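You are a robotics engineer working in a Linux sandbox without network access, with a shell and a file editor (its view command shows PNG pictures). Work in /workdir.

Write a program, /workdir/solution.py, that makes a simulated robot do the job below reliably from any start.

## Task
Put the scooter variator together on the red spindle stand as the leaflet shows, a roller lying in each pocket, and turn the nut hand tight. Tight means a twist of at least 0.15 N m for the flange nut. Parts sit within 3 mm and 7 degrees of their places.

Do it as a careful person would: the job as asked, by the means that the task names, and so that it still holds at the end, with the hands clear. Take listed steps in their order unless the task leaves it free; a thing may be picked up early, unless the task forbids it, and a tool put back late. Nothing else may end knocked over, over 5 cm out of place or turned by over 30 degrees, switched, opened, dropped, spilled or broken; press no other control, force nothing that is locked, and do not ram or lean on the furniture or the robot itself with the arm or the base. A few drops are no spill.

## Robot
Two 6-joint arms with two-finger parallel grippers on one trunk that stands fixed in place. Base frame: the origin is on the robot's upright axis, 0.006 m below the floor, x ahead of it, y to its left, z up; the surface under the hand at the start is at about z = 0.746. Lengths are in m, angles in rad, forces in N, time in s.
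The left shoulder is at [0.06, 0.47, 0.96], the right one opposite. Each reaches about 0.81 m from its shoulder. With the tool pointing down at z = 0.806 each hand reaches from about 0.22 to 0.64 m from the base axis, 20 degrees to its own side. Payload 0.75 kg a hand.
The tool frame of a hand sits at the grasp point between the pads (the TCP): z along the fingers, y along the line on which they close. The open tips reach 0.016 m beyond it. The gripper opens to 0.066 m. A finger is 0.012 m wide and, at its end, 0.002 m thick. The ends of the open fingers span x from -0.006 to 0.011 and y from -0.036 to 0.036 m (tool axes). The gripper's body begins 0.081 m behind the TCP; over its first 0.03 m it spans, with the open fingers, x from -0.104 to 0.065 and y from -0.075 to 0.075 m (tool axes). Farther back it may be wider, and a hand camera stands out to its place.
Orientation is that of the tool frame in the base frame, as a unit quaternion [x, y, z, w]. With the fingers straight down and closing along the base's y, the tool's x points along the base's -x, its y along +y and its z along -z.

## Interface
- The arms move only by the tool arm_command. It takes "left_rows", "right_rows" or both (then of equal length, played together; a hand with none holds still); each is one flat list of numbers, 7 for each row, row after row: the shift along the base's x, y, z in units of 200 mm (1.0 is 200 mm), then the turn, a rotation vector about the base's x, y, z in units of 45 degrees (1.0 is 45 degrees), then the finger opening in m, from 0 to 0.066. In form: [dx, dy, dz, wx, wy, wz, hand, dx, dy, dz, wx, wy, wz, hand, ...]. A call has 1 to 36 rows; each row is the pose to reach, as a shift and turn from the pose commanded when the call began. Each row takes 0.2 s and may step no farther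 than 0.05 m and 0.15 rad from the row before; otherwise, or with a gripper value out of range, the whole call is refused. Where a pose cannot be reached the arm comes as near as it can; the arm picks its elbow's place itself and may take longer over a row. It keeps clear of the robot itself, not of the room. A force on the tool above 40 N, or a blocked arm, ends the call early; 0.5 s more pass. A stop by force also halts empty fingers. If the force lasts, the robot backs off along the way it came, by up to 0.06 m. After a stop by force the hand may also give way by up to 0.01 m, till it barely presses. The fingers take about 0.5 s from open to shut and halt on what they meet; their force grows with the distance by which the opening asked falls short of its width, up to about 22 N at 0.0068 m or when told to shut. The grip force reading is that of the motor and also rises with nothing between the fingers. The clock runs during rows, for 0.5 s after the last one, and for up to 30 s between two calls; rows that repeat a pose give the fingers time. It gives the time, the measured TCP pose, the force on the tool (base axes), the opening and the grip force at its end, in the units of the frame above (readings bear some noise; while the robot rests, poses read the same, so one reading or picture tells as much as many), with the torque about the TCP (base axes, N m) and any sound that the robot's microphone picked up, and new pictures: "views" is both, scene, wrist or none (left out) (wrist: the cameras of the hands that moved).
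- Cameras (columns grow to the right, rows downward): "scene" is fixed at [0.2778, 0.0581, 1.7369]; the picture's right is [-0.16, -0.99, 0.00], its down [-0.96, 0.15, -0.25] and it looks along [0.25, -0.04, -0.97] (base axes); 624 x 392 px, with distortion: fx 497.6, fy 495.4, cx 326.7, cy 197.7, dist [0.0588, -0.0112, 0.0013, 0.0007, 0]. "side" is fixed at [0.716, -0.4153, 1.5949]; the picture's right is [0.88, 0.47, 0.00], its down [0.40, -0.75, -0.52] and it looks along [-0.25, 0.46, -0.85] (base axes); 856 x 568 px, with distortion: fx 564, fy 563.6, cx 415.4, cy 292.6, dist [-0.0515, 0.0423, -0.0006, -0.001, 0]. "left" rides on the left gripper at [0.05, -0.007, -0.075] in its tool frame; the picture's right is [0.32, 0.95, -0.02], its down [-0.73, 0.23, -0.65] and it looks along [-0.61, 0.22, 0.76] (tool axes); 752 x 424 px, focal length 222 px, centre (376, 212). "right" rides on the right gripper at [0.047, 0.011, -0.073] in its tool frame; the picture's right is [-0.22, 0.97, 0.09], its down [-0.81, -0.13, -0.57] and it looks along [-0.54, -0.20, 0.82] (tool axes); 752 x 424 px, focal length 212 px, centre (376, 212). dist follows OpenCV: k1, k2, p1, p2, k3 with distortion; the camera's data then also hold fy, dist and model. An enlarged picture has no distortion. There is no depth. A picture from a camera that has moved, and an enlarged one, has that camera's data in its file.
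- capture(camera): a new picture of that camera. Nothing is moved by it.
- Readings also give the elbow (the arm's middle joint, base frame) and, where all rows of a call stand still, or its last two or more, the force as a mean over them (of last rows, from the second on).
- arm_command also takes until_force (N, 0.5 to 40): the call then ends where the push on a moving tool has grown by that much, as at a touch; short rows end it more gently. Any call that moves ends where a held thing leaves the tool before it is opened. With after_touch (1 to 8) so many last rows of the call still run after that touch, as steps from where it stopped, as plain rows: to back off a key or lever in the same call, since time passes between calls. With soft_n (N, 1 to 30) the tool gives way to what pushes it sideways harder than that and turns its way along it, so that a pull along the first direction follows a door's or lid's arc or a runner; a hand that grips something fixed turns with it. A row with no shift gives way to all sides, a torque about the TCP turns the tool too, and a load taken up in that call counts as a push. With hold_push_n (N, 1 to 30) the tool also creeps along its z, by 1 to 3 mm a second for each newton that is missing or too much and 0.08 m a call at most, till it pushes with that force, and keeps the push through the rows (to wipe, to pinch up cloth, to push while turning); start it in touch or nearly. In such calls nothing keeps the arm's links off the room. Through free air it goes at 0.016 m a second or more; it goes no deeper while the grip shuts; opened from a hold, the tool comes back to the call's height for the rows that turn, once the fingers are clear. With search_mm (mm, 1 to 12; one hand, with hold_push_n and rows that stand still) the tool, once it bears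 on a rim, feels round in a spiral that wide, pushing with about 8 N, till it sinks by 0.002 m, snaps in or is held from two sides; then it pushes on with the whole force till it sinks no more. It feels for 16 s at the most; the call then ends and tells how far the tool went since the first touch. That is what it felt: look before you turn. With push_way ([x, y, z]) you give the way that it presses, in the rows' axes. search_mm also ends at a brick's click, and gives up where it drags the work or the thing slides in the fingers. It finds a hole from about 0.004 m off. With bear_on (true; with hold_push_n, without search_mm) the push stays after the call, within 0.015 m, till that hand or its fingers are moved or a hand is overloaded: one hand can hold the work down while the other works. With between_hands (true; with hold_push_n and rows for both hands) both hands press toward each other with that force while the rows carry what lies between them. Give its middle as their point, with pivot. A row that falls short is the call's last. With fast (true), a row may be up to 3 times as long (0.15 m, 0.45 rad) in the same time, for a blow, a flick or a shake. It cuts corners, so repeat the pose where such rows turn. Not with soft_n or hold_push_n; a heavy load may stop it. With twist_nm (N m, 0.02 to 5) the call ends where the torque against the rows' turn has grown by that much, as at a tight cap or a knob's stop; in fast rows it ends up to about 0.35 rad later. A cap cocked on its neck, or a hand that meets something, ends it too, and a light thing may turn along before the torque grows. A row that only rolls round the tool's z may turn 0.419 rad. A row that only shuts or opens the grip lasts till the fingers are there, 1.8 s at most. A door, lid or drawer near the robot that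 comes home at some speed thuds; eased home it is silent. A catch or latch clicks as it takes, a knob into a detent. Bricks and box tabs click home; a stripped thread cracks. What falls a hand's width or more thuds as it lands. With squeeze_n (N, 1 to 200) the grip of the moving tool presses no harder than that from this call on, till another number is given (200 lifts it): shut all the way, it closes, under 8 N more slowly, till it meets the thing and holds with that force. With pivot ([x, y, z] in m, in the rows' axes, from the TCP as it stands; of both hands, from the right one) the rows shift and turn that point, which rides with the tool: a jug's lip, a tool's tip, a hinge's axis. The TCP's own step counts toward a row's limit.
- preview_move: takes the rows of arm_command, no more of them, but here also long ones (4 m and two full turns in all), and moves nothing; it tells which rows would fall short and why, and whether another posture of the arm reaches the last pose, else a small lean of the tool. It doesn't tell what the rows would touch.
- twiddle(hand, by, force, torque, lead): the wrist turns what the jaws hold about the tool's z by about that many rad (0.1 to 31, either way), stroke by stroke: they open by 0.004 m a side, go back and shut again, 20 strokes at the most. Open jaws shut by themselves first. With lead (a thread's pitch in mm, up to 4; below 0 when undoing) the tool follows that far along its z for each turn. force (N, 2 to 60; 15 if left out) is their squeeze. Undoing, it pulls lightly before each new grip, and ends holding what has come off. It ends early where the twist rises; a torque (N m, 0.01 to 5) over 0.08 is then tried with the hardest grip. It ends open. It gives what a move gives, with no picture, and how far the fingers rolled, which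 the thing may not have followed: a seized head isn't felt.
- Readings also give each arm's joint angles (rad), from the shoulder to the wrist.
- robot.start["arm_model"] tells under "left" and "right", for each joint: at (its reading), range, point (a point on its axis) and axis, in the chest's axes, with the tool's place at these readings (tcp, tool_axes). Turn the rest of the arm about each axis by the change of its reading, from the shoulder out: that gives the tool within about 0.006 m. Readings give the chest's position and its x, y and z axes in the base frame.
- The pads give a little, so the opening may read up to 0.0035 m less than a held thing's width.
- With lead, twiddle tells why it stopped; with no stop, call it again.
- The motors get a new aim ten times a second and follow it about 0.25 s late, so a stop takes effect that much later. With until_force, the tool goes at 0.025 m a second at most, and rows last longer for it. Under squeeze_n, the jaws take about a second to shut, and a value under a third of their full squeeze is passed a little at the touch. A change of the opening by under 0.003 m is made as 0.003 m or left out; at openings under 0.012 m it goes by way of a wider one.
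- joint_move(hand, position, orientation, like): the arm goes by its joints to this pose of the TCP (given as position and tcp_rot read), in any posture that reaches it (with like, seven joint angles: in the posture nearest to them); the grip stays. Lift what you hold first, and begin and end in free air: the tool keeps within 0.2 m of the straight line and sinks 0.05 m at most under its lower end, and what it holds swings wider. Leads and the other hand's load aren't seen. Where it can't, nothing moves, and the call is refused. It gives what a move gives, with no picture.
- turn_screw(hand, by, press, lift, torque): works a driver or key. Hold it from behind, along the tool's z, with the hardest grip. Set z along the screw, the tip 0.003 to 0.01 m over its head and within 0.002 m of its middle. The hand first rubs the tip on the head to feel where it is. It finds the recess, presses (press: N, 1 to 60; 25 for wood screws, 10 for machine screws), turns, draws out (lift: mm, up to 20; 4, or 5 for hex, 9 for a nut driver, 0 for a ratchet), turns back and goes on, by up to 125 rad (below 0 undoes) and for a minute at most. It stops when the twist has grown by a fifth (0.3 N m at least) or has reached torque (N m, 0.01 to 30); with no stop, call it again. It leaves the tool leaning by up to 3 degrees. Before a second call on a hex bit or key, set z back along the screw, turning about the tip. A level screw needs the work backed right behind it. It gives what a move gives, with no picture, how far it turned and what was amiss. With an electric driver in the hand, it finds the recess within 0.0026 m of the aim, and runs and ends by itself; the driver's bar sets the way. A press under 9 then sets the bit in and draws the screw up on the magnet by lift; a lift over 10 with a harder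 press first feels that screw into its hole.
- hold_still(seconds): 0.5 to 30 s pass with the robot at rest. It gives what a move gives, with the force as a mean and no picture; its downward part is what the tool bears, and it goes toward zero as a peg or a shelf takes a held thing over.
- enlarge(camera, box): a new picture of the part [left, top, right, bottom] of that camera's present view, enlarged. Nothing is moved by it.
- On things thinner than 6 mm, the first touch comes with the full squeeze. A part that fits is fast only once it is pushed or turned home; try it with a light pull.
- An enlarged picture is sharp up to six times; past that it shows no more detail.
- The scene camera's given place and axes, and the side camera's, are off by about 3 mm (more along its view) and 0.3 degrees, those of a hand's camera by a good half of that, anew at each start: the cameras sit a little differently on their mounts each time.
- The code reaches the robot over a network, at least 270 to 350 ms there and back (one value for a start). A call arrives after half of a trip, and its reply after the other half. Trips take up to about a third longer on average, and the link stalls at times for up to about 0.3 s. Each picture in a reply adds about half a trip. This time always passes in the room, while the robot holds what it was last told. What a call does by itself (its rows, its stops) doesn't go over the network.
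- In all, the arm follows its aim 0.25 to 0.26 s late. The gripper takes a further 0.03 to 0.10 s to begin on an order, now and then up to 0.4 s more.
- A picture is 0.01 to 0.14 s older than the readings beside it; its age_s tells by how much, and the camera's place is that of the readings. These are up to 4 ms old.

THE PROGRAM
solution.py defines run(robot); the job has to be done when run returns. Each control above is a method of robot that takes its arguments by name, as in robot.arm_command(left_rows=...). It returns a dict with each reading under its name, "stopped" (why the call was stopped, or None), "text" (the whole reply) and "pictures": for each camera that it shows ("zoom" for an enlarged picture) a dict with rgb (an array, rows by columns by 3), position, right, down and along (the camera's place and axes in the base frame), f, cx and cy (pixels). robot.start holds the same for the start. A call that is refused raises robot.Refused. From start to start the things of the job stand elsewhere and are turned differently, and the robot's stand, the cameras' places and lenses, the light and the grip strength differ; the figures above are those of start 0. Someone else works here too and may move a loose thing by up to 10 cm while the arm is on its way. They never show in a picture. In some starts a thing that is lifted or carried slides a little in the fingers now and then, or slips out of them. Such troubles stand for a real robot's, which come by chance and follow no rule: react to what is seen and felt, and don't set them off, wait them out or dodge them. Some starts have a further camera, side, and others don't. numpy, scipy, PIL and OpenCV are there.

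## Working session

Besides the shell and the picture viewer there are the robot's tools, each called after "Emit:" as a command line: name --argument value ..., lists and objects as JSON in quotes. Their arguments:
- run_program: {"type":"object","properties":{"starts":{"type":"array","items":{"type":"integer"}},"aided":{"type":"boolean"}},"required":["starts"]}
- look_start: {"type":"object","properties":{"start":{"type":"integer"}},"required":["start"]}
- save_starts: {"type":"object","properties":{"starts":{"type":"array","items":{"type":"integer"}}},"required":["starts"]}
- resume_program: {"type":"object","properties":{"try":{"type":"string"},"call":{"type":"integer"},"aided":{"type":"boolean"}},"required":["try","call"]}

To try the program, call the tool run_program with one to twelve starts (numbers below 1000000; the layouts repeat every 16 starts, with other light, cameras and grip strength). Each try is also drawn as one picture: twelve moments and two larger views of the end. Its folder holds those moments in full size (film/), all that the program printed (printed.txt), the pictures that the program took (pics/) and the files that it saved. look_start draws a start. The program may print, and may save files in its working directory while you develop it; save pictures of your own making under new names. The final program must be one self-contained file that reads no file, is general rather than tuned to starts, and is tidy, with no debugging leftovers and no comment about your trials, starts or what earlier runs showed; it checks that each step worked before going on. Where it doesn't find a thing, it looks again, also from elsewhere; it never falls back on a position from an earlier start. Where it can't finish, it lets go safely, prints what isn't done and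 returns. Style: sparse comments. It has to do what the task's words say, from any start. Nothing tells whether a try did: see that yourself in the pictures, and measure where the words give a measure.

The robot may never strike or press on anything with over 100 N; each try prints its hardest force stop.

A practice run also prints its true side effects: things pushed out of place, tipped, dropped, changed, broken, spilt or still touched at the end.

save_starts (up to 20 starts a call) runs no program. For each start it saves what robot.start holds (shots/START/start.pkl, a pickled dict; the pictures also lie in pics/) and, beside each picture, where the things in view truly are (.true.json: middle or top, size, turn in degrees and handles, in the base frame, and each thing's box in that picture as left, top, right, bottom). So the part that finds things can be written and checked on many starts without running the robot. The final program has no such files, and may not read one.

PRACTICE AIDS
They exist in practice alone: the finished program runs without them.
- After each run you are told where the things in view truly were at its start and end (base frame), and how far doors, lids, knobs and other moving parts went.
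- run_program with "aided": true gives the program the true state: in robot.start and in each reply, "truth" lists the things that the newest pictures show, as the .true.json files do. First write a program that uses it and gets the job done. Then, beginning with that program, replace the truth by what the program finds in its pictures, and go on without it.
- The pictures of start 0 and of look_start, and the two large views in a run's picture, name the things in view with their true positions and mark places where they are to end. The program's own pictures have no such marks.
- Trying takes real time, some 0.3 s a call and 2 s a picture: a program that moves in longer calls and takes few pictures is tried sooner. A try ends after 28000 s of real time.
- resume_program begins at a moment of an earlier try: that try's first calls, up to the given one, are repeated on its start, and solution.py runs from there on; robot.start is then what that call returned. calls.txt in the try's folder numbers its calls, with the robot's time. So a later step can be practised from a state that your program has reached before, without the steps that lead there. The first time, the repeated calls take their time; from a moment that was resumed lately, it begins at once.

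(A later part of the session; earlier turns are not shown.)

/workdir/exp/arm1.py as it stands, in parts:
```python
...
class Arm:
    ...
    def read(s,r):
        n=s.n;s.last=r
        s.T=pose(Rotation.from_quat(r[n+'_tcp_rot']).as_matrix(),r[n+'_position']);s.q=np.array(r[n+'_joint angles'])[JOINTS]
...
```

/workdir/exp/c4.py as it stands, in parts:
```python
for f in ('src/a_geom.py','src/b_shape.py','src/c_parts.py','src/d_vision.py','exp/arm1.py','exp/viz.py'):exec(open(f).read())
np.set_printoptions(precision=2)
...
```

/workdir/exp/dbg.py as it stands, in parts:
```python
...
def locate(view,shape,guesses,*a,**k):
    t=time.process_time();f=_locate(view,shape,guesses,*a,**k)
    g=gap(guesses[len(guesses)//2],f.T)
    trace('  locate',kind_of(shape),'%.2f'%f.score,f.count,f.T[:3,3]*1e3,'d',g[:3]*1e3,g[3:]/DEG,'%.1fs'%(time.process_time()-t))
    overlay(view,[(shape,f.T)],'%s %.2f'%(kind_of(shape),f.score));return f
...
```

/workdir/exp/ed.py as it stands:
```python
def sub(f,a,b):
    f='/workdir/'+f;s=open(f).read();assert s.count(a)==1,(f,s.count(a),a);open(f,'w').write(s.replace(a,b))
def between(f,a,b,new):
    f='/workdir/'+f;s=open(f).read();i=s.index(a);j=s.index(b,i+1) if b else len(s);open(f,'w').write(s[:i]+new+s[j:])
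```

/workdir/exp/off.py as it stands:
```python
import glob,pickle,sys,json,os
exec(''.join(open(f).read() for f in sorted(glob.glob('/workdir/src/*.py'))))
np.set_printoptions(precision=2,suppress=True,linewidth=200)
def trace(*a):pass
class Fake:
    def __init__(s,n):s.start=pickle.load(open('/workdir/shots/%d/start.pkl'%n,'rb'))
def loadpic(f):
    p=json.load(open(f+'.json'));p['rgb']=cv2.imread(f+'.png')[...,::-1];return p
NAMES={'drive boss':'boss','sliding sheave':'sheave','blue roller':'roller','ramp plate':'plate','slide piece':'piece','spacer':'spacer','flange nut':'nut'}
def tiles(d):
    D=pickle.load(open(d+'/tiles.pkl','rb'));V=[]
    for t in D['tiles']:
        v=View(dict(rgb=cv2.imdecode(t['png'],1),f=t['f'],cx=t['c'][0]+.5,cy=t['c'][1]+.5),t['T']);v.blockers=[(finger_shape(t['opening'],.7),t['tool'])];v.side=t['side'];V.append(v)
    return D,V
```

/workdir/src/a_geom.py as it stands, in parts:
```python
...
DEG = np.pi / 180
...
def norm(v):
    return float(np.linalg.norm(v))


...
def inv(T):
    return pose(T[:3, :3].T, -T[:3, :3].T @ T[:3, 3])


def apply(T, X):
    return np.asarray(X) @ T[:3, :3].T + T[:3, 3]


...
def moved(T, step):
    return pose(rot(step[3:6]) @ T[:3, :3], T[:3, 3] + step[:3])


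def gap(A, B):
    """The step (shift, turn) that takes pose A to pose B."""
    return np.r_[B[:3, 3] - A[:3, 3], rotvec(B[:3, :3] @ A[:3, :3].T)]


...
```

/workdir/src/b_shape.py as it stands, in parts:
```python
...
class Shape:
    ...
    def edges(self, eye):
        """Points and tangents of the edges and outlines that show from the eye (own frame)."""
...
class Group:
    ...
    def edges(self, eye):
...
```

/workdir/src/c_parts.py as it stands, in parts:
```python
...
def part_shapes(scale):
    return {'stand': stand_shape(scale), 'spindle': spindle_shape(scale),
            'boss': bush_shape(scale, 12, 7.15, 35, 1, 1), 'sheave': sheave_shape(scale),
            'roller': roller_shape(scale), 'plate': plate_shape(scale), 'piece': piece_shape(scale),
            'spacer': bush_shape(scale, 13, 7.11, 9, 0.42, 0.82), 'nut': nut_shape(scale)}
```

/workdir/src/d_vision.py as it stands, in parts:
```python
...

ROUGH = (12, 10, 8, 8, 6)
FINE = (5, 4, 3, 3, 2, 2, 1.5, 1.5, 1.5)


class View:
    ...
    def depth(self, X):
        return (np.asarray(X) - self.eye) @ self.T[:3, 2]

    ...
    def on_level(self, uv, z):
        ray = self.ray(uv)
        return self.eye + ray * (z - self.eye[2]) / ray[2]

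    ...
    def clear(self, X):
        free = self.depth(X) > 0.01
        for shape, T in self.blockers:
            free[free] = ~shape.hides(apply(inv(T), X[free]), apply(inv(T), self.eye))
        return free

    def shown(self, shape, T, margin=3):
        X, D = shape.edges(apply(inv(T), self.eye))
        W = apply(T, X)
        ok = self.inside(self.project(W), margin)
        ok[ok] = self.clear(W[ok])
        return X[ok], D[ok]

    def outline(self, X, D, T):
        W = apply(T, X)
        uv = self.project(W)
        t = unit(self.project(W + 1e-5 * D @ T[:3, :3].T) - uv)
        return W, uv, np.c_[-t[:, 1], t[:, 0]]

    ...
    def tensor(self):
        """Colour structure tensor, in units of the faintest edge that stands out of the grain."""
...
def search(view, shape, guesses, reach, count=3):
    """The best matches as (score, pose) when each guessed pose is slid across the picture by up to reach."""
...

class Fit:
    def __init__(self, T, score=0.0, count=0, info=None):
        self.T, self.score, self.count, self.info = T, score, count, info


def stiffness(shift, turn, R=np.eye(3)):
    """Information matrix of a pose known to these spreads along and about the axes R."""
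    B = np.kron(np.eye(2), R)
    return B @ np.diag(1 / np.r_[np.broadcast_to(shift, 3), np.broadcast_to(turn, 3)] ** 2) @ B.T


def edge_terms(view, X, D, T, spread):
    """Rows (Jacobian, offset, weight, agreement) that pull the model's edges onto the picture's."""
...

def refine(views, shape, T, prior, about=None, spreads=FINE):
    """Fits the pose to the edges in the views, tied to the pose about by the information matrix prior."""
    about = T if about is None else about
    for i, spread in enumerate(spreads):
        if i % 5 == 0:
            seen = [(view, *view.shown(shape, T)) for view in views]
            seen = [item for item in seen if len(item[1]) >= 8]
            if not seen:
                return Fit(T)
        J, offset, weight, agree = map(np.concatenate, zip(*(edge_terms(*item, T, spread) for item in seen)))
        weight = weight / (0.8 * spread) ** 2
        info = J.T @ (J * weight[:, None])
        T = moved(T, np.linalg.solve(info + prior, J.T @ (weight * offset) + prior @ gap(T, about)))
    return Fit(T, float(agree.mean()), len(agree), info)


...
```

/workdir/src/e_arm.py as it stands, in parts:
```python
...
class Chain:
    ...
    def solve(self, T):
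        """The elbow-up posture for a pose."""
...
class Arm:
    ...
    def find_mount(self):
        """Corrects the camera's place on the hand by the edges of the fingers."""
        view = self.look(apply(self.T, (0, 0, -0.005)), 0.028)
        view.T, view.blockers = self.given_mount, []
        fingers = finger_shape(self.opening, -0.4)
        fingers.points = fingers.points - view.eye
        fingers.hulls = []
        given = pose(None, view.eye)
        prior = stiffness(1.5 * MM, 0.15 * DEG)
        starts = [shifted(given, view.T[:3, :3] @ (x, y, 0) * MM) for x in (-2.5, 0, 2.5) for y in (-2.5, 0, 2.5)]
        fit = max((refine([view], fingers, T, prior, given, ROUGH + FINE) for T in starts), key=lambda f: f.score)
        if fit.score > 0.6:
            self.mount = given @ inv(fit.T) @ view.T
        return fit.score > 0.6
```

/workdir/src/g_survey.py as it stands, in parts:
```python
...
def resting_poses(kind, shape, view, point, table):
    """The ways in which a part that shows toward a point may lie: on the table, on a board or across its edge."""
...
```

View /workdir/pics/a.png

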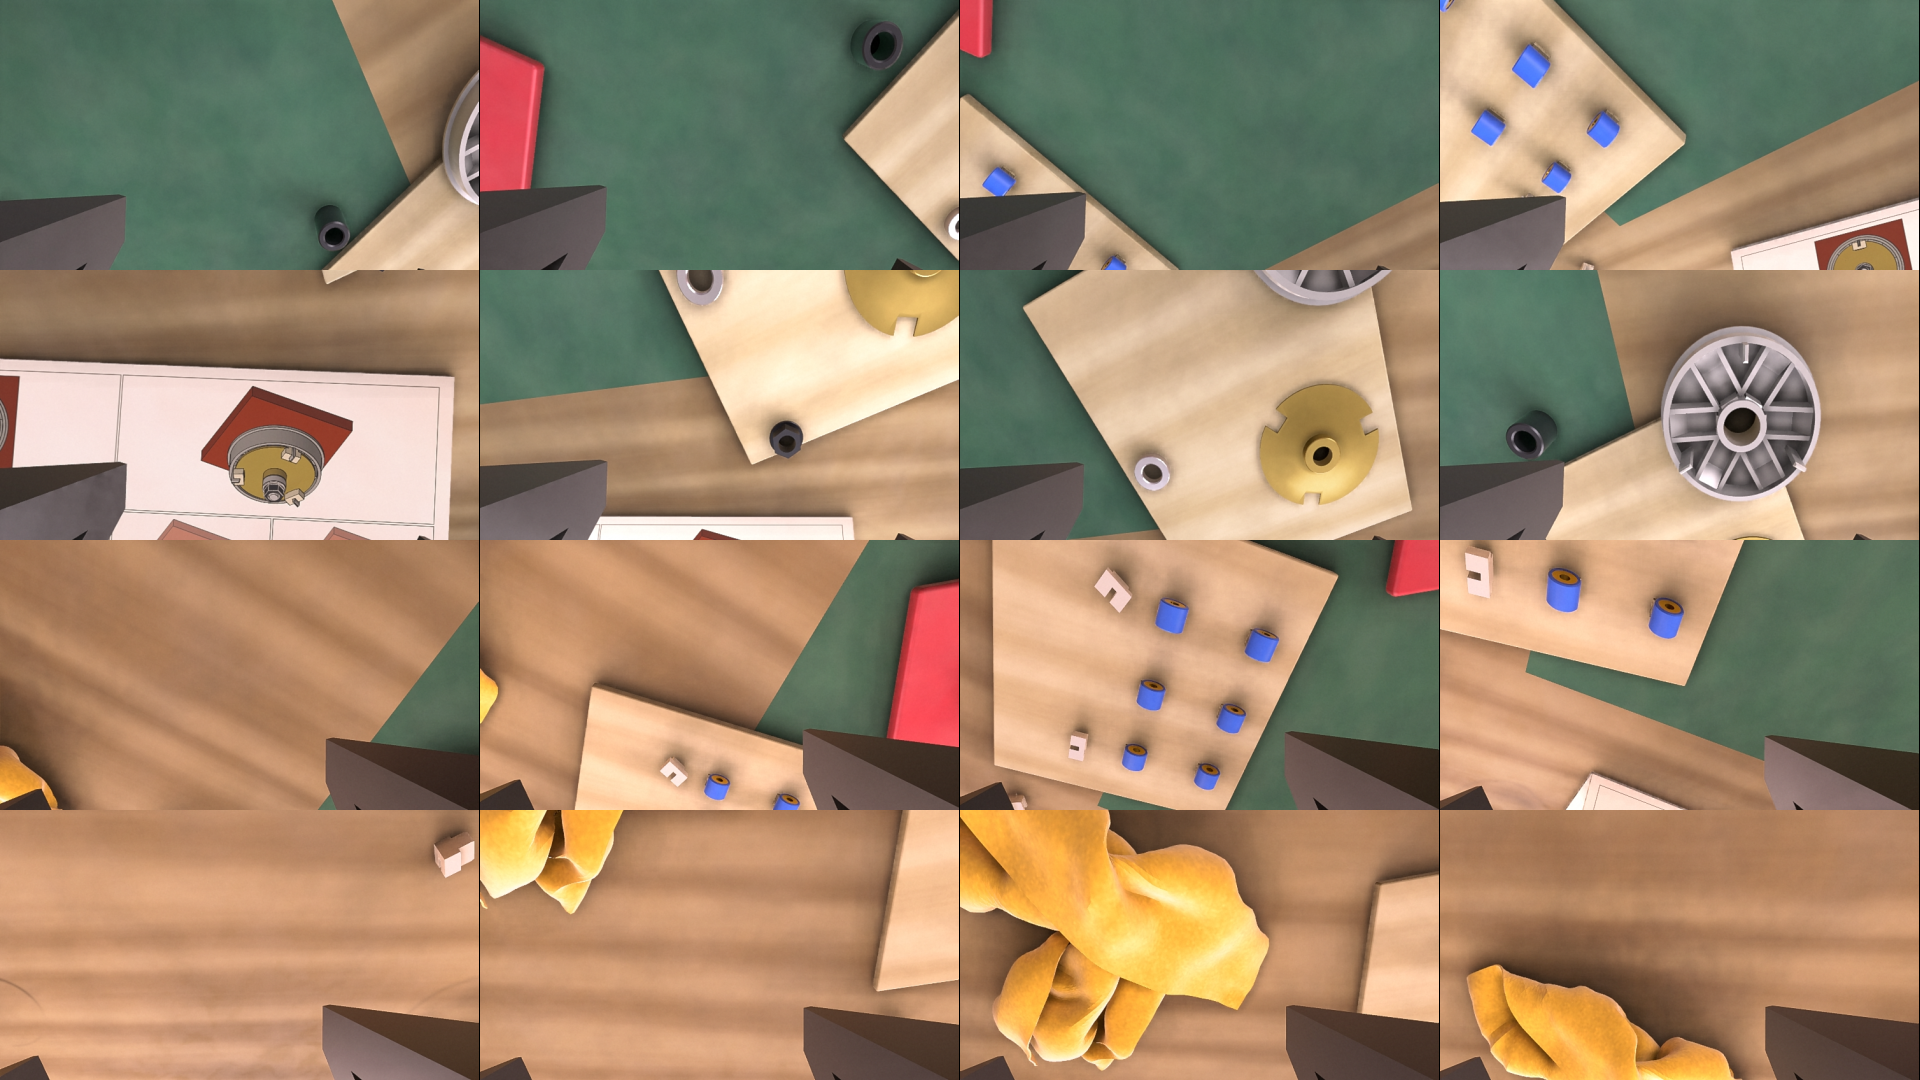

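```bash
cd /workdir && export OMP_NUM_THREADS=1 OPENBLAS_NUM_THREADS=1; cat >> src/g_survey.py <<'E'


def busy_spots(view, level, radius):
    """Points on a level round which sharp edges run in several directions, the busiest first."""
    size = radius * view.f / view.depth(view.on_level((view.w / 2, view.h / 2), level)) / 4
    strength = view.tensor[..., :1] + view.tensor[..., 2:]
    small = cv2.resize(view.tensor * strength / (strength ** 2 + 4), None, fx=0.25, fy=0.25, interpolation=cv2.INTER_AREA)
    a, b, c = cv2.split(cv2.GaussianBlur(small, (0, 0), 0.65 * size, borderType=cv2.BORDER_CONSTANT))
    busy = (a + c - cv2.magnitude(a - c, 2 * b)) / 2
    y, x = np.nonzero((busy == cv2.dilate(busy, np.ones((5, 5), np.uint8))) & (busy > np.percentile(busy, 30) + 0.08 / size))
    points = [view.on_level((4 * x[i] + 1.5, 4 * y[i] + 1.5), level) for i in np.argsort(-busy[y, x])]
    return [point for point in points if view.clear(point[None])[0]]


def body_colour(view, shape, T):
    """The middle colour of what shows inside a shape's outline."""
    X = apply(T, shape.points)
    rng = np.random.default_rng(0)
    colours = view.colours((rng.choice(X, 400) + 3 * rng.choice(X, 400)) / 4)
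    return np.median(colours, axis=0) if len(colours) else np.zeros(3)
E
cat > exp/s1.py <<'E'
exec(open('/workdir/exp/off.py').read())
import time
for d in sys.argv[1:]:
    D,V=tiles(d);S=part_shapes(D['scale']);tb=D['table']
    truth=[(NAMES[t['name']],np.array(t['centre'])) for t in D['truth'] if t['name'] in NAMES]
    t0=time.time();hit={};false=[];nc=0
    for i,v in enumerate(V):
        for kinds,r in((('sheave','plate'),.045),(('boss','nut','spacer','roller','piece'),.012)):
            for p in busy_spots(v,tb+.018,r)[:12]:
                nc+=1
                near=min(truth,key=lambda t:norm((t[1]-p)[:2]))
                if r<.02 and any(k in('sheave','plate') and norm((c-p)[:2])<.06 for k,c in truth):continue
                for k in kinds:
                    if (k in('roller','piece'))!=(v.side=='right'):continue
                    f=locate(v,S[k],resting_poses(k,S[k],v,p,tb)[::3 if r>.02 else 1],.03 if r>.02 else .012,stiffness(.008,10*DEG),4)
                    c=apply(f.T,S[k].centre);col=body_colour(v,S[k],f.T).astype(int)
                    j=[j for j,t in enumerate(truth) if t[0]==k and norm((t[1]-c)[:2])<.011]
                    if j:hit.setdefault(j[0],[]).append((round(f.score,2),col.tolist()))
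                    else:false.append((round(f.score,2),k,i,near[0] if norm((near[1]-p)[:2])<.03 else '',col.tolist()))
    print(d,nc,round(time.time()-t0))
    for j,t in enumerate(truth):print(' ',t[0],sorted(hit.get(j,[]))[::-1][:3])
    print('  F',sorted(false)[::-1][:9])
E
(python3 exp/s1.py runs/014_start2 runs/014_start4 > /tmp/a.txt 2>&1 &  python3 exp/s1.py runs/014_start6 runs/014_start15 > /tmp/b.txt 2>&1; wait); cat /tmp/a.txt /tmp/b.txt | tr -d "'" | sed 's/, /,/g'
```

```text
runs/014_start2 208 98
  boss [(0.82,[97,83,74]),(0.73,[87,83,74]),(0.72,[87,83,74])]
  sheave [(0.76,[105,103,102]),(0.75,[106,103,99]),(0.47,[112,107,104])]
  roller [(0.75,[66,113,185]),(0.75,[66,113,184]),(0.67,[66,105,169])]
  roller [(0.78,[71,117,190]),(0.74,[51,87,147]),(0.65,[83,95,103])]
  roller [(0.68,[72,111,189]),(0.68,[72,111,189]),(0.68,[70,88,98])]
  roller [(0.78,[72,102,166]),(0.77,[60,102,165]),(0.68,[73,113,194])]
  roller [(0.67,[75,108,176]),(0.6,[75,129,204])]
  roller [(0.71,[75,108,185]),(0.71,[75,107,182])]
  plate []
  piece [(0.82,[239,220,198]),(0.78,[248,242,236])]
  piece [(0.9,[249,242,237])]
  piece []
  spacer []
  nut []
  F [(0.89,plate,4,,[236,228,141]),(0.87,spacer,2,,[161,71,52]),(0.87,roller,8,,[138,127,103]),(0.87,piece,8,,[140,123,98]),(0.85,piece,11,boss,[112,95,84]),(0.84,roller,13,piece,[225,208,189]),(0.82,roller,13,roller,[60,100,163]),(0.82,roller,13,roller,[59,100,162]),(0.8,plate,5,plate,[203,186,102])]
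runs/014_start4 208 89
  boss [(0.79,[74,73,75]),(0.23,[64,63,65])]
  sheave [(0.86,[102,98,96]),(0.86,[101,97,96]),(0.85,[110,106,106])]
  roller []
  roller [(0.78,[98,95,75]),(0.78,[74,112,193]),(0.69,[84,127,216])]
  roller [(0.75,[74,105,176])]
  roller []
  roller []
  roller [(0.78,[87,112,189]),(0.78,[87,112,187]),(0.75,[79,111,183])]
  plate [(0.8,[238,204,111]),(0.77,[218,190,108])]
  piece []
  piece [(0.76,[255,253,253])]
  piece [(0.78,[253,252,251]),(0.73,[244,243,244])]
  spacer [(0.76,[206,192,195]),(0.75,[206,192,194])]
  nut [(0.85,[74,71,73]),(0.74,[74,70,72])]
  F [(0.97,roller,7,roller,[75,103,170]),(0.94,piece,2,boss,[121,119,126]),(0.94,piece,2,boss,[118,117,124]),(0.92,piece,2,,[171,75,76]),(0.88,spacer,11,,[237,216,210]),(0.88,piece,5,piece,[235,218,204]),(0.87,roller,0,,[121,110,91]),(0.85,roller,2,boss,[115,113,119]),(0.85,roller,2,boss,[114,112,119])]
runs/014_start6 171 76
  boss [(0.75,[59,54,46])]
  sheave [(0.75,[107,106,96]),(0.74,[120,120,110]),(0.69,[111,108,99])]
  roller [(0.75,[79,114,165]),(0.75,[77,118,171])]
  roller [(0.83,[90,91,99]),(0.81,[76,106,146]),(0.68,[77,119,174])]
  roller [(0.78,[79,117,168]),(0.78,[79,112,160])]
  roller [(0.78,[76,105,155]),(0.69,[79,120,176])]
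  roller [(0.75,[85,114,160]),(0.66,[69,103,153])]
  roller [(0.77,[92,122,177]),(0.73,[76,113,164]),(0.73,[75,113,164])]
  plate [(0.7,[249,225,143])]
  piece [(0.85,[250,239,224]),(0.65,[255,254,251])]
  piece [(0.73,[253,247,235])]
  piece [(0.83,[255,254,252])]
  spacer [(0.75,[190,187,177]),(0.74,[190,188,177])]
  nut [(0.7,[57,54,50]),(0.7,[51,46,41]),(0.67,[41,37,32])]
  F [(0.97,piece,6,,[108,102,69]),(0.97,piece,2,,[110,105,76]),(0.91,roller,2,,[96,95,67]),(0.89,roller,6,,[105,100,68]),(0.88,piece,2,,[66,92,57]),(0.88,nut,10,,[110,106,74]),(0.86,roller,7,,[183,162,123]),(0.86,piece,7,,[207,182,138]),(0.85,boss,8,,[111,84,68])]
runs/014_start15 189 97
  boss [(0.75,[41,52,45]),(0.75,[41,51,45]),(0.73,[41,48,45])]
  sheave [(0.76,[120,110,112])]
  roller [(0.76,[81,106,204]),(0.65,[96,99,103])]
  roller [(0.76,[84,111,215]),(0.75,[100,123,223])]
  roller [(0.72,[83,101,200])]
  roller [(0.74,[86,107,211])]
  roller [(0.77,[92,99,191]),(0.75,[92,105,209])]
  roller [(0.75,[97,115,224]),(0.75,[97,114,225]),(0.74,[97,109,204])]
  plate [(0.81,[212,172,96]),(0.77,[190,154,86])]
  piece [(0.71,[232,182,155]),(0.71,[231,181,155]),(0.58,[162,116,89])]
  piece [(0.78,[254,223,214]),(0.75,[246,210,204])]
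  piece [(0.91,[246,210,202]),(0.77,[255,234,227])]
  spacer [(0.69,[169,155,158])]
  nut [(0.77,[69,63,65])]
  F [(0.89,piece,9,,[255,224,110]),(0.89,piece,9,,[255,218,109]),(0.82,nut,3,,[253,228,220]),(0.78,roller,9,,[255,213,107]),(0.78,boss,4,,[239,212,200]),(0.77,roller,9,,[255,227,114]),(0.77,boss,5,,[254,253,250]),(0.76,spacer,6,spacer,[199,184,193]),(0.76,spacer,6,spacer,[199,183,194])]
```

```bash
cd /workdir && export OMP_NUM_THREADS=1 OPENBLAS_NUM_THREADS=1; grep -h -E "frame offset| cal " runs/014_start2/trace.txt runs/014_start4/trace.txt | cut -c1-80 | paste - - ; python3 - <<'E'
exec(open('/workdir/exp/ed.py').read())
f='src/d_vision.py'
between(f,'class Fit:','def stiffness','''class Fit:
    """A pose, how well its edges agree with the picture, how many of them show and what share of all that is."""

    def __init__(self, T, score=0.0, count=0, share=0.0):
        self.T, self.score, self.count, self.share = T, score, count, share


''')
between(f,'def refine(',None,'''def refine(view, shape, T, prior, about=None):
    """Fits the pose to the picture's edges, tied to the pose about by the information matrix prior."""
    about = T if about is None else about
    for i, spread in enumerate(SPREADS):
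        if i % 5 == 0:
            X, D = view.shown(shape, T)
            if len(X) < 8:
                return Fit(T)
        J, offset, weight, agree = edge_terms(view, X, D, T, spread)
        weight = weight / (0.8 * spread) ** 2
        T = moved(T, np.linalg.solve(J.T @ (J * weight[:, None]) + prior, J.T @ (weight * offset) + prior @ gap(T, about)))
    return Fit(T, float(agree.mean()), len(X), len(X) / max(len(shape.edges(apply(inv(T), view.eye))[0]), 1))


def locate(view, shape, guesses, reach, prior, tries=4, plausible=lambda fit: True):
    """The best plausible fit within reach of any of the guessed poses."""
    fits = [refine(view, shape, T, prior) for _, T in search(view, shape, guesses, reach, 2)[:tries]]
    return max(filter(plausible, fits), key=lambda fit: fit.score, default=Fit(guesses[0]))
''')
sub(f,"ROUGH = (12, 10, 8, 8, 6)\nFINE = (5, 4, 3, 3, 2, 2, 1.5, 1.5, 1.5)\n","SPREADS = (12, 10, 8, 8, 6, 5, 4, 3, 3, 2, 2, 1.5, 1.5, 1.5)\n")
sub('src/e_arm.py',"refine([view], fingers, T, prior, given, ROUGH + FINE)","refine(view, fingers, T, prior, given)")
f='src/g_survey.py'
between(f,'def body_colour',None,'''def coloured_like(kind, colours):
    """Which of the colours such a part may have."""
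    r, g, b = colours.T
    top = colours.max(1)
    tint = 1 - colours.min(1) / (top + 1)
    if kind == 'roller':
        return (b > 1.3 * r + 8) & (b > 1.1 * g)
    if kind == 'plate':
        return (b < 0.78 * g) & (g > 0.66 * r) & (r > 0.85 * g)
    if kind in ('boss', 'nut'):
        return (top < 150) & (tint * top < 0.28 * top + 8)
    return (tint < 0.38) & (top > {'piece': 130, 'spacer': 90, 'sheave': 30}[kind])


def colour_share(view, kind, X):
    colours = view.colours(X)
    return coloured_like(kind, colours).mean() if len(colours) else 0.0


def body_points(shape):
    rng = np.random.default_rng(0)
    return (rng.choice(shape.points, 400) + 4 * rng.choice(shape.points, 400)) / 5


def recognise(view, kind, shape, point, floor, reach):
    """The fit of a part that rests on a floor, or a board's height above it, near the line of sight to a point."""
    def plausible(fit):
        foot = apply(fit.T, shape.points)[:, 2].min() - floor
        return fit.share > 0.55 and -0.014 < foot < 0.024 and colour_share(view, kind, apply(fit.T, body)) > 0.5

    body = body_points(shape)
    if colour_share(view, kind, point + (body - shape.centre) * (1 + reach / shape.radius / 2)) < 0.12:
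        return Fit(None)
    return locate(view, shape, resting_poses(kind, shape, view, point, floor), reach, stiffness(0.008, 10 * DEG), 8, plausible)
''')
E
cat > exp/s1.py <<'E'
exec(open('/workdir/exp/off.py').read())
import time
for d in sys.argv[1:]:
    D,V=tiles(d);S=part_shapes(D['scale']);tb=D['table']
    truth=[(NAMES[t['name']],np.array(t['centre'])) for t in D['truth'] if t['name'] in NAMES]
    t0=time.time();hit={};false=[];nc=0
    for i,v in enumerate(V):
        for kinds,r in((('sheave','plate'),.045),(('boss','nut','spacer','roller','piece'),.012)):
            for p in busy_spots(v,tb+.018,r)[:20]:
                nc+=1
                near=min(truth,key=lambda t:norm((t[1]-p)[:2]))
                if r<.02 and any(k in('sheave','plate') and norm((c-p)[:2])<.06 for k,c in truth):continue
                for k in kinds:
                    if (k in('roller','piece'))!=(v.side=='right'):continue
                    f=recognise(v,k,S[k],p,tb,.03 if r>.02 else .012)
                    if not f.score:continue
                    c=apply(f.T,S[k].centre)
                    j=[j for j,t in enumerate(truth) if t[0]==k and norm((t[1]-c)[:2])<.02]
                    j.sort(key=lambda j:norm((truth[j][1]-c)[:2]))
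                    if j:hit.setdefault(j[0],[]).append((round(f.score,2),np.rint((c-truth[j[0]][1])*1e3).astype(int).tolist()))
                    else:false.append((round(f.score,2),k,i,near[0] if norm((near[1]-p)[:2])<.03 else ''))
    print(d,nc,round(time.time()-t0))
    print([(t[0],*sorted(hit.get(j,[]))[::-1][:1]) for j,t in enumerate(truth)])
    print('  F',sum(f[0]>.5 for f in false),sorted(false)[::-1][:9])
E
(python3 exp/s1.py runs/014_start2 runs/014_start4 > /tmp/a.txt 2>&1 &  python3 exp/s1.py runs/014_start6 runs/014_start15 > /tmp/b.txt 2>&1; wait); cat /tmp/a.txt /tmp/b.txt | tr -d "'" | sed 's/, /,/g'
```

```text
13 cal 1.88 0.9597 [485.1  17.3 742.8]	16 cal 2.743 0.9753 [484.6  15.  736.9]
16 frame offset [-2.4 -8.  -2.1]	36 cal 4.84 0.9765 [308.8  -1.9 735.8]
38 cal 7.077 0.9727 [308.5  -1.5 737. ]	41 cal 9.781 0.9755 [309.1  -3.4 735.6]
46 cal 11.32 0.9772 [309.1  -3.8 734.7]	49 cal 12.85 0.9754 [309.1  -3.2 735. ]
52 cal 13.87 0.9761 [309.   -3.1 735.3]	72 cal 24.75 0.976 [317.4  -2.9 737. ]
75 cal 25.61 0.9761 [317.4  -3.4 737. ]	80 cal 25.74 0.9759 [317.4  -3.4 736.8]
83 cal 27.63 0.9759 [316.8  -3.2 736.2]	86 cal 27.98 0.9753 [316.8  -3.1 736.3]
14 cal 2.183 0.9594 [454.  -25.7 737.3]	17 cal 2.82 0.943 [453.  -26.7 741.7]
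17 frame offset [-9.  11.3 -3.3]	37 cal 3.5 0.9434 [309.7   2.9 740.9]
39 cal 5.221 0.9377 [309.5   2.4 742.6]	42 cal 6.656 0.9411 [309.7   3.3 741. ]
47 cal 6.984 0.9419 [309.6   3.5 740.4]	50 cal 8.652 0.9389 [309.    2.4 742.4]
53 cal 9.186 0.9388 [309.    2.3 742.9]	73 cal 11.78 0.9386 [315.6  -3.8 743.7]
76 cal 12.09 0.9383 [316.2  -4.2 743.6]	81 cal 12.21 0.9383 [316.3  -4.2 743.4]
84 cal 13.97 0.9376 [316.4  -3.8 743.4]	87 cal 14.29 0.9377 [316.5  -3.8 743.4]
runs/014_start2 234 121
[(boss,(0.82,[0,-10,-1])),(sheave,(0.76,[3,-10,-3])),(roller,(0.75,[4,-10,-4])),(roller,(0.78,[2,-9,-2])),(roller,(0.69,[3,-10,-5])),(roller,(0.78,[2,-10,-6])),(roller,(0.67,[3,-10,-3])),(roller,(0.82,[-1,-11,-3])),(plate,(0.8,[2,-13,-2])),(piece,(0.78,[2,-6,-13])),(piece,(0.9,[1,-7,-9])),(piece,(0.77,[6,-11,-6])),(spacer,(0.77,[-3,-12,1])),(nut,(0.74,[3,-15,-6]))]
  F 53 [(0.74,piece,12,),(0.74,piece,12,),(0.68,piece,12,),(0.67,piece,13,),(0.67,piece,13,),(0.66,piece,14,),(0.66,piece,8,),(0.65,piece,9,),(0.64,piece,15,)]
runs/014_start4 229 90
[(boss,(0.51,[4,15,-2])),(sheave,(0.86,[-1,1,-2])),(roller,(0.66,[-6,11,-3])),(roller,(0.78,[-4,8,3])),(roller,(0.76,[-5,10,0])),(roller,(0.75,[-1,11,-6])),(roller,(0.7,[-5,11,-5])),(roller,(0.78,[-3,10,-4])),(plate,(0.8,[0,-2,0])),(piece,(0.88,[-3,13,-3])),(piece,(0.87,[-5,9,1])),(piece,(0.8,[-6,10,1])),(spacer,(0.76,[-1,0,-3])),(nut,(0.85,[-2,0,-3]))]
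  F 42 [(0.88,spacer,11,),(0.83,piece,7,),(0.78,spacer,11,),(0.77,piece,4,),(0.68,spacer,11,),(0.68,piece,6,),(0.68,piece,5,),(0.66,piece,7,),(0.65,piece,4,)]
runs/014_start6 187 93
[(boss,(0.75,[5,-1,-11])),(sheave,(0.75,[0,1,-5])),(roller,(0.76,[0,0,-8])),(roller,(0.81,[4,4,-6])),(roller,(0.78,[3,4,-6])),(roller,(0.78,[1,-1,-7])),(roller,(0.76,[3,4,-8])),(roller,(0.77,[2,3,-5])),(plate,(0.7,[-2,1,-4])),(piece,(0.85,[-2,3,2])),(piece,(0.76,[2,2,3])),(piece,(0.83,[-2,3,5])),(spacer,(0.75,[3,-3,-15])),(nut,(0.7,[2,0,-8]))]
  F 24 [(0.86,piece,7,),(0.84,piece,2,),(0.71,piece,1,),(0.68,piece,1,roller),(0.66,spacer,9,),(0.66,spacer,9,),(0.66,piece,7,piece),(0.64,piece,4,),(0.64,piece,2,roller)]
runs/014_start15 217 93
[(boss,(0.79,[3,-3,0])),(sheave,(0.87,[3,-4,-3])),(roller,(0.76,[2,2,0])),(roller,(0.76,[2,2,0])),(roller,(0.72,[2,3,-4])),(roller,(0.74,[3,3,-5])),(roller,(0.77,[2,3,-4])),(roller,(0.75,[2,2,-3])),(plate,(0.77,[2,-5,-1])),(piece,(0.71,[-1,0,3])),(piece,(0.78,[1,2,0])),(piece,(0.91,[1,2,2])),(spacer,(0.78,[8,-8,-12])),(nut,(0.77,[4,-6,-3]))]
  F 32 [(0.83,spacer,4,),(0.77,spacer,4,),(0.74,piece,11,),(0.73,spacer,5,),(0.73,spacer,4,),(0.73,spacer,3,),(0.72,spacer,1,spacer),(0.72,nut,7,),(0.71,spacer,4,)]
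```

```bash
cd /workdir && ls && wc -l src/*.py exp/*.py build.py && cat build.py && cat src/a_geom.py src/b_shape.py
```

```text
build.py
exp
mont.py
pics
runs
shots
solution.py
src
start0
survey.py
survey.txt
survey2.py
    81 src/a_geom.py
   117 src/b_shape.py
   106 src/c_parts.py
   214 src/d_vision.py
   258 src/e_arm.py
    83 src/g_survey.py
   458 src/h_job.py
    13 exp/a1.py
    61 exp/arm1.py
    50 exp/base0.py
    18 exp/c1.py
    21 exp/c2.py
    12 exp/c3.py
    19 exp/c4.py
    34 exp/d1.py
    38 exp/d2.py
    13 exp/d3.py
    14 exp/d4.py
    59 exp/dbg.py
    71 exp/dims.py
     4 exp/ed.py
    15 exp/f0.py
    22 exp/f1.py
    47 exp/f2.py
    18 exp/h1.py
    10 exp/h2.py
    17 exp/h3.py
    17 exp/h4.py
    17 exp/h5.py
    16 exp/h6.py
    20 exp/h7.py
    29 exp/kin.py
    28 exp/main1.py
    38 exp/main2.py
    21 exp/nut1.py
    14 exp/off.py
    24 exp/s1.py
    20 exp/sizes.py
    23 exp/state.py
    19 exp/viz.py
    10 build.py
  2169 total
import sys,glob,base64,zlib,re
# build.py main [state.pkl]
s=''.join(open(f).read() for f in sorted(glob.glob('/workdir/src/*.py')))
if sys.argv[1]=='final':s=re.sub(r'(?m)^\s*trace\(.*\n','',s)
else:
    s+=''.join(open('/workdir/exp/%s.py'%f).read() for f in('dbg','state',sys.argv[1]))
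    if len(sys.argv)>2:
        f=glob.glob(sys.argv[2])[0];c=int(f.split('state_')[1][:4]);print(f,c)
        s+='\nCALL=%d\nSTATE=%r\n'%(c,base64.b64encode(zlib.compress(open(f,'rb').read())).decode())
compile(s,'s','exec');open('/workdir/solution.py','w').write(s)
"""Builds the scooter variator on its stand, guided by edge models fitted to the cameras' pictures."""
import cv2
import numpy as np
from scipy.optimize import least_squares
from scipy.spatial import ConvexHull
from scipy.spatial.transform import Rotation

MM = 1e-3
DEG = np.pi / 180
EX, EY, EZ = np.eye(3)


# ---------------------------------------------------------------- geometry

def unit(v):
    return v / np.maximum(np.linalg.norm(v, axis=-1, keepdims=True), 1e-12)


def norm(v):
    return float(np.linalg.norm(v))


def rot(v):
    return cv2.Rodrigues(np.array(v, float))[0]


def rotvec(R):
    return Rotation.from_matrix(R).as_rotvec()


def pose(R=None, p=(0, 0, 0)):
    T = np.eye(4)
    if R is not None:
        T[:3, :3] = R
    T[:3, 3] = p
    return T


def inv(T):
    return pose(T[:3, :3].T, -T[:3, :3].T @ T[:3, 3])


def apply(T, X):
    return np.asarray(X) @ T[:3, :3].T + T[:3, 3]


def shifted(T, d):
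    return pose(T[:3, :3], T[:3, 3] + d)


def moved(T, step):
    return pose(rot(step[3:6]) @ T[:3, :3], T[:3, 3] + step[:3])


def gap(A, B):
    """The step (shift, turn) that takes pose A to pose B."""
    return np.r_[B[:3, 3] - A[:3, 3], rotvec(B[:3, :3] @ A[:3, :3].T)]


def spun(angle, z=0.0):
    return pose(rot(EZ * angle), EZ * z)


def angle_between(a, b):
    return float(np.arctan2(norm(np.cross(a, b)), np.dot(a, b)))


def turn_onto(a, b):
    return rot(unit(np.cross(a, b)) * angle_between(a, b))


def heading(v):
    return float(np.arctan2(v[1], v[0]))


def toward(angle):
    return np.array([np.cos(angle), np.sin(angle), 0.0])


def wrap(a, period=2 * np.pi):
    return (a + period / 2) % period - period / 2


# ---------------------------------------------------------------- edge models

class Shape:
    """A rigid thing as sampled edges and as bodies that hide edges. Built in mm, kept in m."""

    def __init__(self, scale, spacing):
        self.k, self.spacing = scale * MM, spacing
        self.points, self.tangents = np.zeros((0, 3)), np.zeros((0, 3))
        self.lathes, self.limbs, self.hulls = [], [], []

    def add(self, points, tangents):
        self.points = np.vstack([self.points, points * self.k])
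        self.tangents = np.vstack([self.tangents, tangents])
        self.centre = (self.points.min(0) + self.points.max(0)) / 2
        self.radius = float(np.linalg.norm(self.points - self.centre, axis=1).max())

    def line(self, corners, R=np.eye(3)):
        corners = np.array(corners, float) @ R.T
        for a, b in zip(corners, corners[1:]):
            n = max(1, round(norm(b - a) / self.spacing))
            self.add(a + np.outer((np.arange(n) + 0.5) / n, b - a), np.tile(unit(b - a), (n, 1)))

    def circle(self, r, z, keep=None):
        a = np.linspace(0, 2 * np.pi, max(36, round(2 * np.pi * r / self.spacing)), endpoint=False)
        points = np.c_[r * np.cos(a), r * np.sin(a), np.full(len(a), z)]
        kept = keep(points) if keep else slice(None)
        self.add(points[kept], np.c_[-np.sin(a), np.cos(a), 0 * a][kept])

    def lathe(self, profile, smooth=(), keep=None):
        """A body turned from a counter-clockwise (r, z) outline; corners listed in smooth show no edge."""
        p = np.array(profile, float)
        side = unit(np.roll(p, -1, 0) - p)
        inward = np.c_[-side[:, 1], side[:, 0]]
        core = p + 0.1 * unit(inward + np.roll(inward, 1, 0))
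        self.lathes.append((np.c_[core, np.roll(core, -1, 0)], keep))
        for i, ((r, z), (r1, z1)) in enumerate(zip(p, np.roll(p, -1, 0))):
            if r > 0 and i not in smooth:
                self.circle(r, z, keep)
            if r == r1 and z1 - z > 4:
                n = max(3, round((z1 - z) / min(self.spacing, 2)))
                self.limbs += [(r * self.k, (z + (z1 - z) * (j + 0.5) / n) * self.k) for j in range(n)]

    def solid(self, corners, R=np.eye(3), grow=-0.1):
        planes = np.unique(ConvexHull(np.array(corners, float) @ R.T).equations.round(7), axis=0)
        self.hulls.append(planes - [0, 0, 0, grow])

    def box(self, xs, ys, zs, R=np.eye(3), grow=-0.1):
        self.solid([(x, y, z) for x in xs for y in ys for z in zs], R, grow)

    def hides(self, X, eye):
        """Which of the points X this shape hides from the eye (both in its own frame)."""
        X, D = X / self.k, (eye - X) / self.k
        hidden = np.zeros(len(X), bool)
        with np.errstate(all='ignore'):
            for planes in self.hulls:
                height, rate = X @ planes[:, :3].T + planes[:, 3], D @ planes[:, :3].T
                t = -height / rate
                first = np.where(rate < 0, t, 0).max(1)
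                hidden |= np.maximum(first, 0) < np.minimum(np.where(rate >= 0, t, 1).min(1), 1)
            xx, xd, dd = [(a[:, :2] * b[:, :2]).sum(1)[:, None] for a, b in ((X, X), (X, D), (D, D))]
            for cones, keep in self.lathes:
                r0, z0, r1, z1 = cones.T
                dz = np.where(np.abs(z1 - z0) < 0.01, 0.01, z1 - z0)
                u0, u1 = (X[:, 2:] - z0) / dz, D[:, 2:] / dz
                m0, m1 = r0 + (r1 - r0) * u0, (r1 - r0) * u1
                a, b, c = dd - m1 * m1, xd - m0 * m1, xx - m0 * m0
                root = np.sqrt(b * b - a * c)
                for t in ((-b - root) / a, (-b + root) / a):
                    u = u0 + u1 * t
                    i, j = np.nonzero((t > 0) & (t < 1) & (u >= 0) & (u <= 1))
                    hidden[i[keep(X[i] + D[i] * t[i, j, None])] if keep else i] = True
        return hidden

    def edges(self, eye):
        """Points and tangents of the edges and outlines that show from the eye (own frame)."""
        X, D = self.points, self.tangents
        away = np.hypot(eye[0], eye[1])
        limbs = np.array([limb for limb in self.limbs if 1.1 * limb[0] < away])
        if len(limbs):
            r, z = limbs.T
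            for sign in (-1, 1):
                a = heading(eye) + sign * np.arccos(r / away)
                X = np.vstack([X, np.c_[r * np.cos(a), r * np.sin(a), z]])
                D = np.vstack([D, np.tile(EZ, (len(r), 1))])
        shown = ~self.hides(X, eye) & (np.abs((unit(eye - X) * D).sum(1)) < 0.97)
        return X[shown], D[shown]

    def distance(self, X):
        """A lower bound of how far the points keep from this shape's solids."""
        return min((X / self.k @ planes[:, :3].T + planes[:, 3]).max(1).min() for planes in self.hulls) * self.k


class Group:
    """Several shapes, each with its pose, seen as one."""

    def __init__(self, members):
        self.members = members
        shape, T = members[0]
        self.centre, self.radius = apply(T, shape.centre), shape.radius

    def hides(self, X, eye, but=None):
        hidden = np.zeros(len(X), bool)
        for i, (shape, T) in enumerate(self.members):
            if i != but:
                hidden[~hidden] = shape.hides(apply(inv(T), X[~hidden]), apply(inv(T), eye))
        return hidden

    def edges(self, eye):
        found = []
        for i, (shape, T) in enumerate(self.members):
            X, D = shape.edges(apply(inv(T), eye))
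            X, D = apply(T, X), D @ T[:3, :3].T
            shown = ~self.hides(X, eye, i)
            found.append((X[shown], D[shown]))
        return tuple(map(np.vstack, zip(*found)))
```

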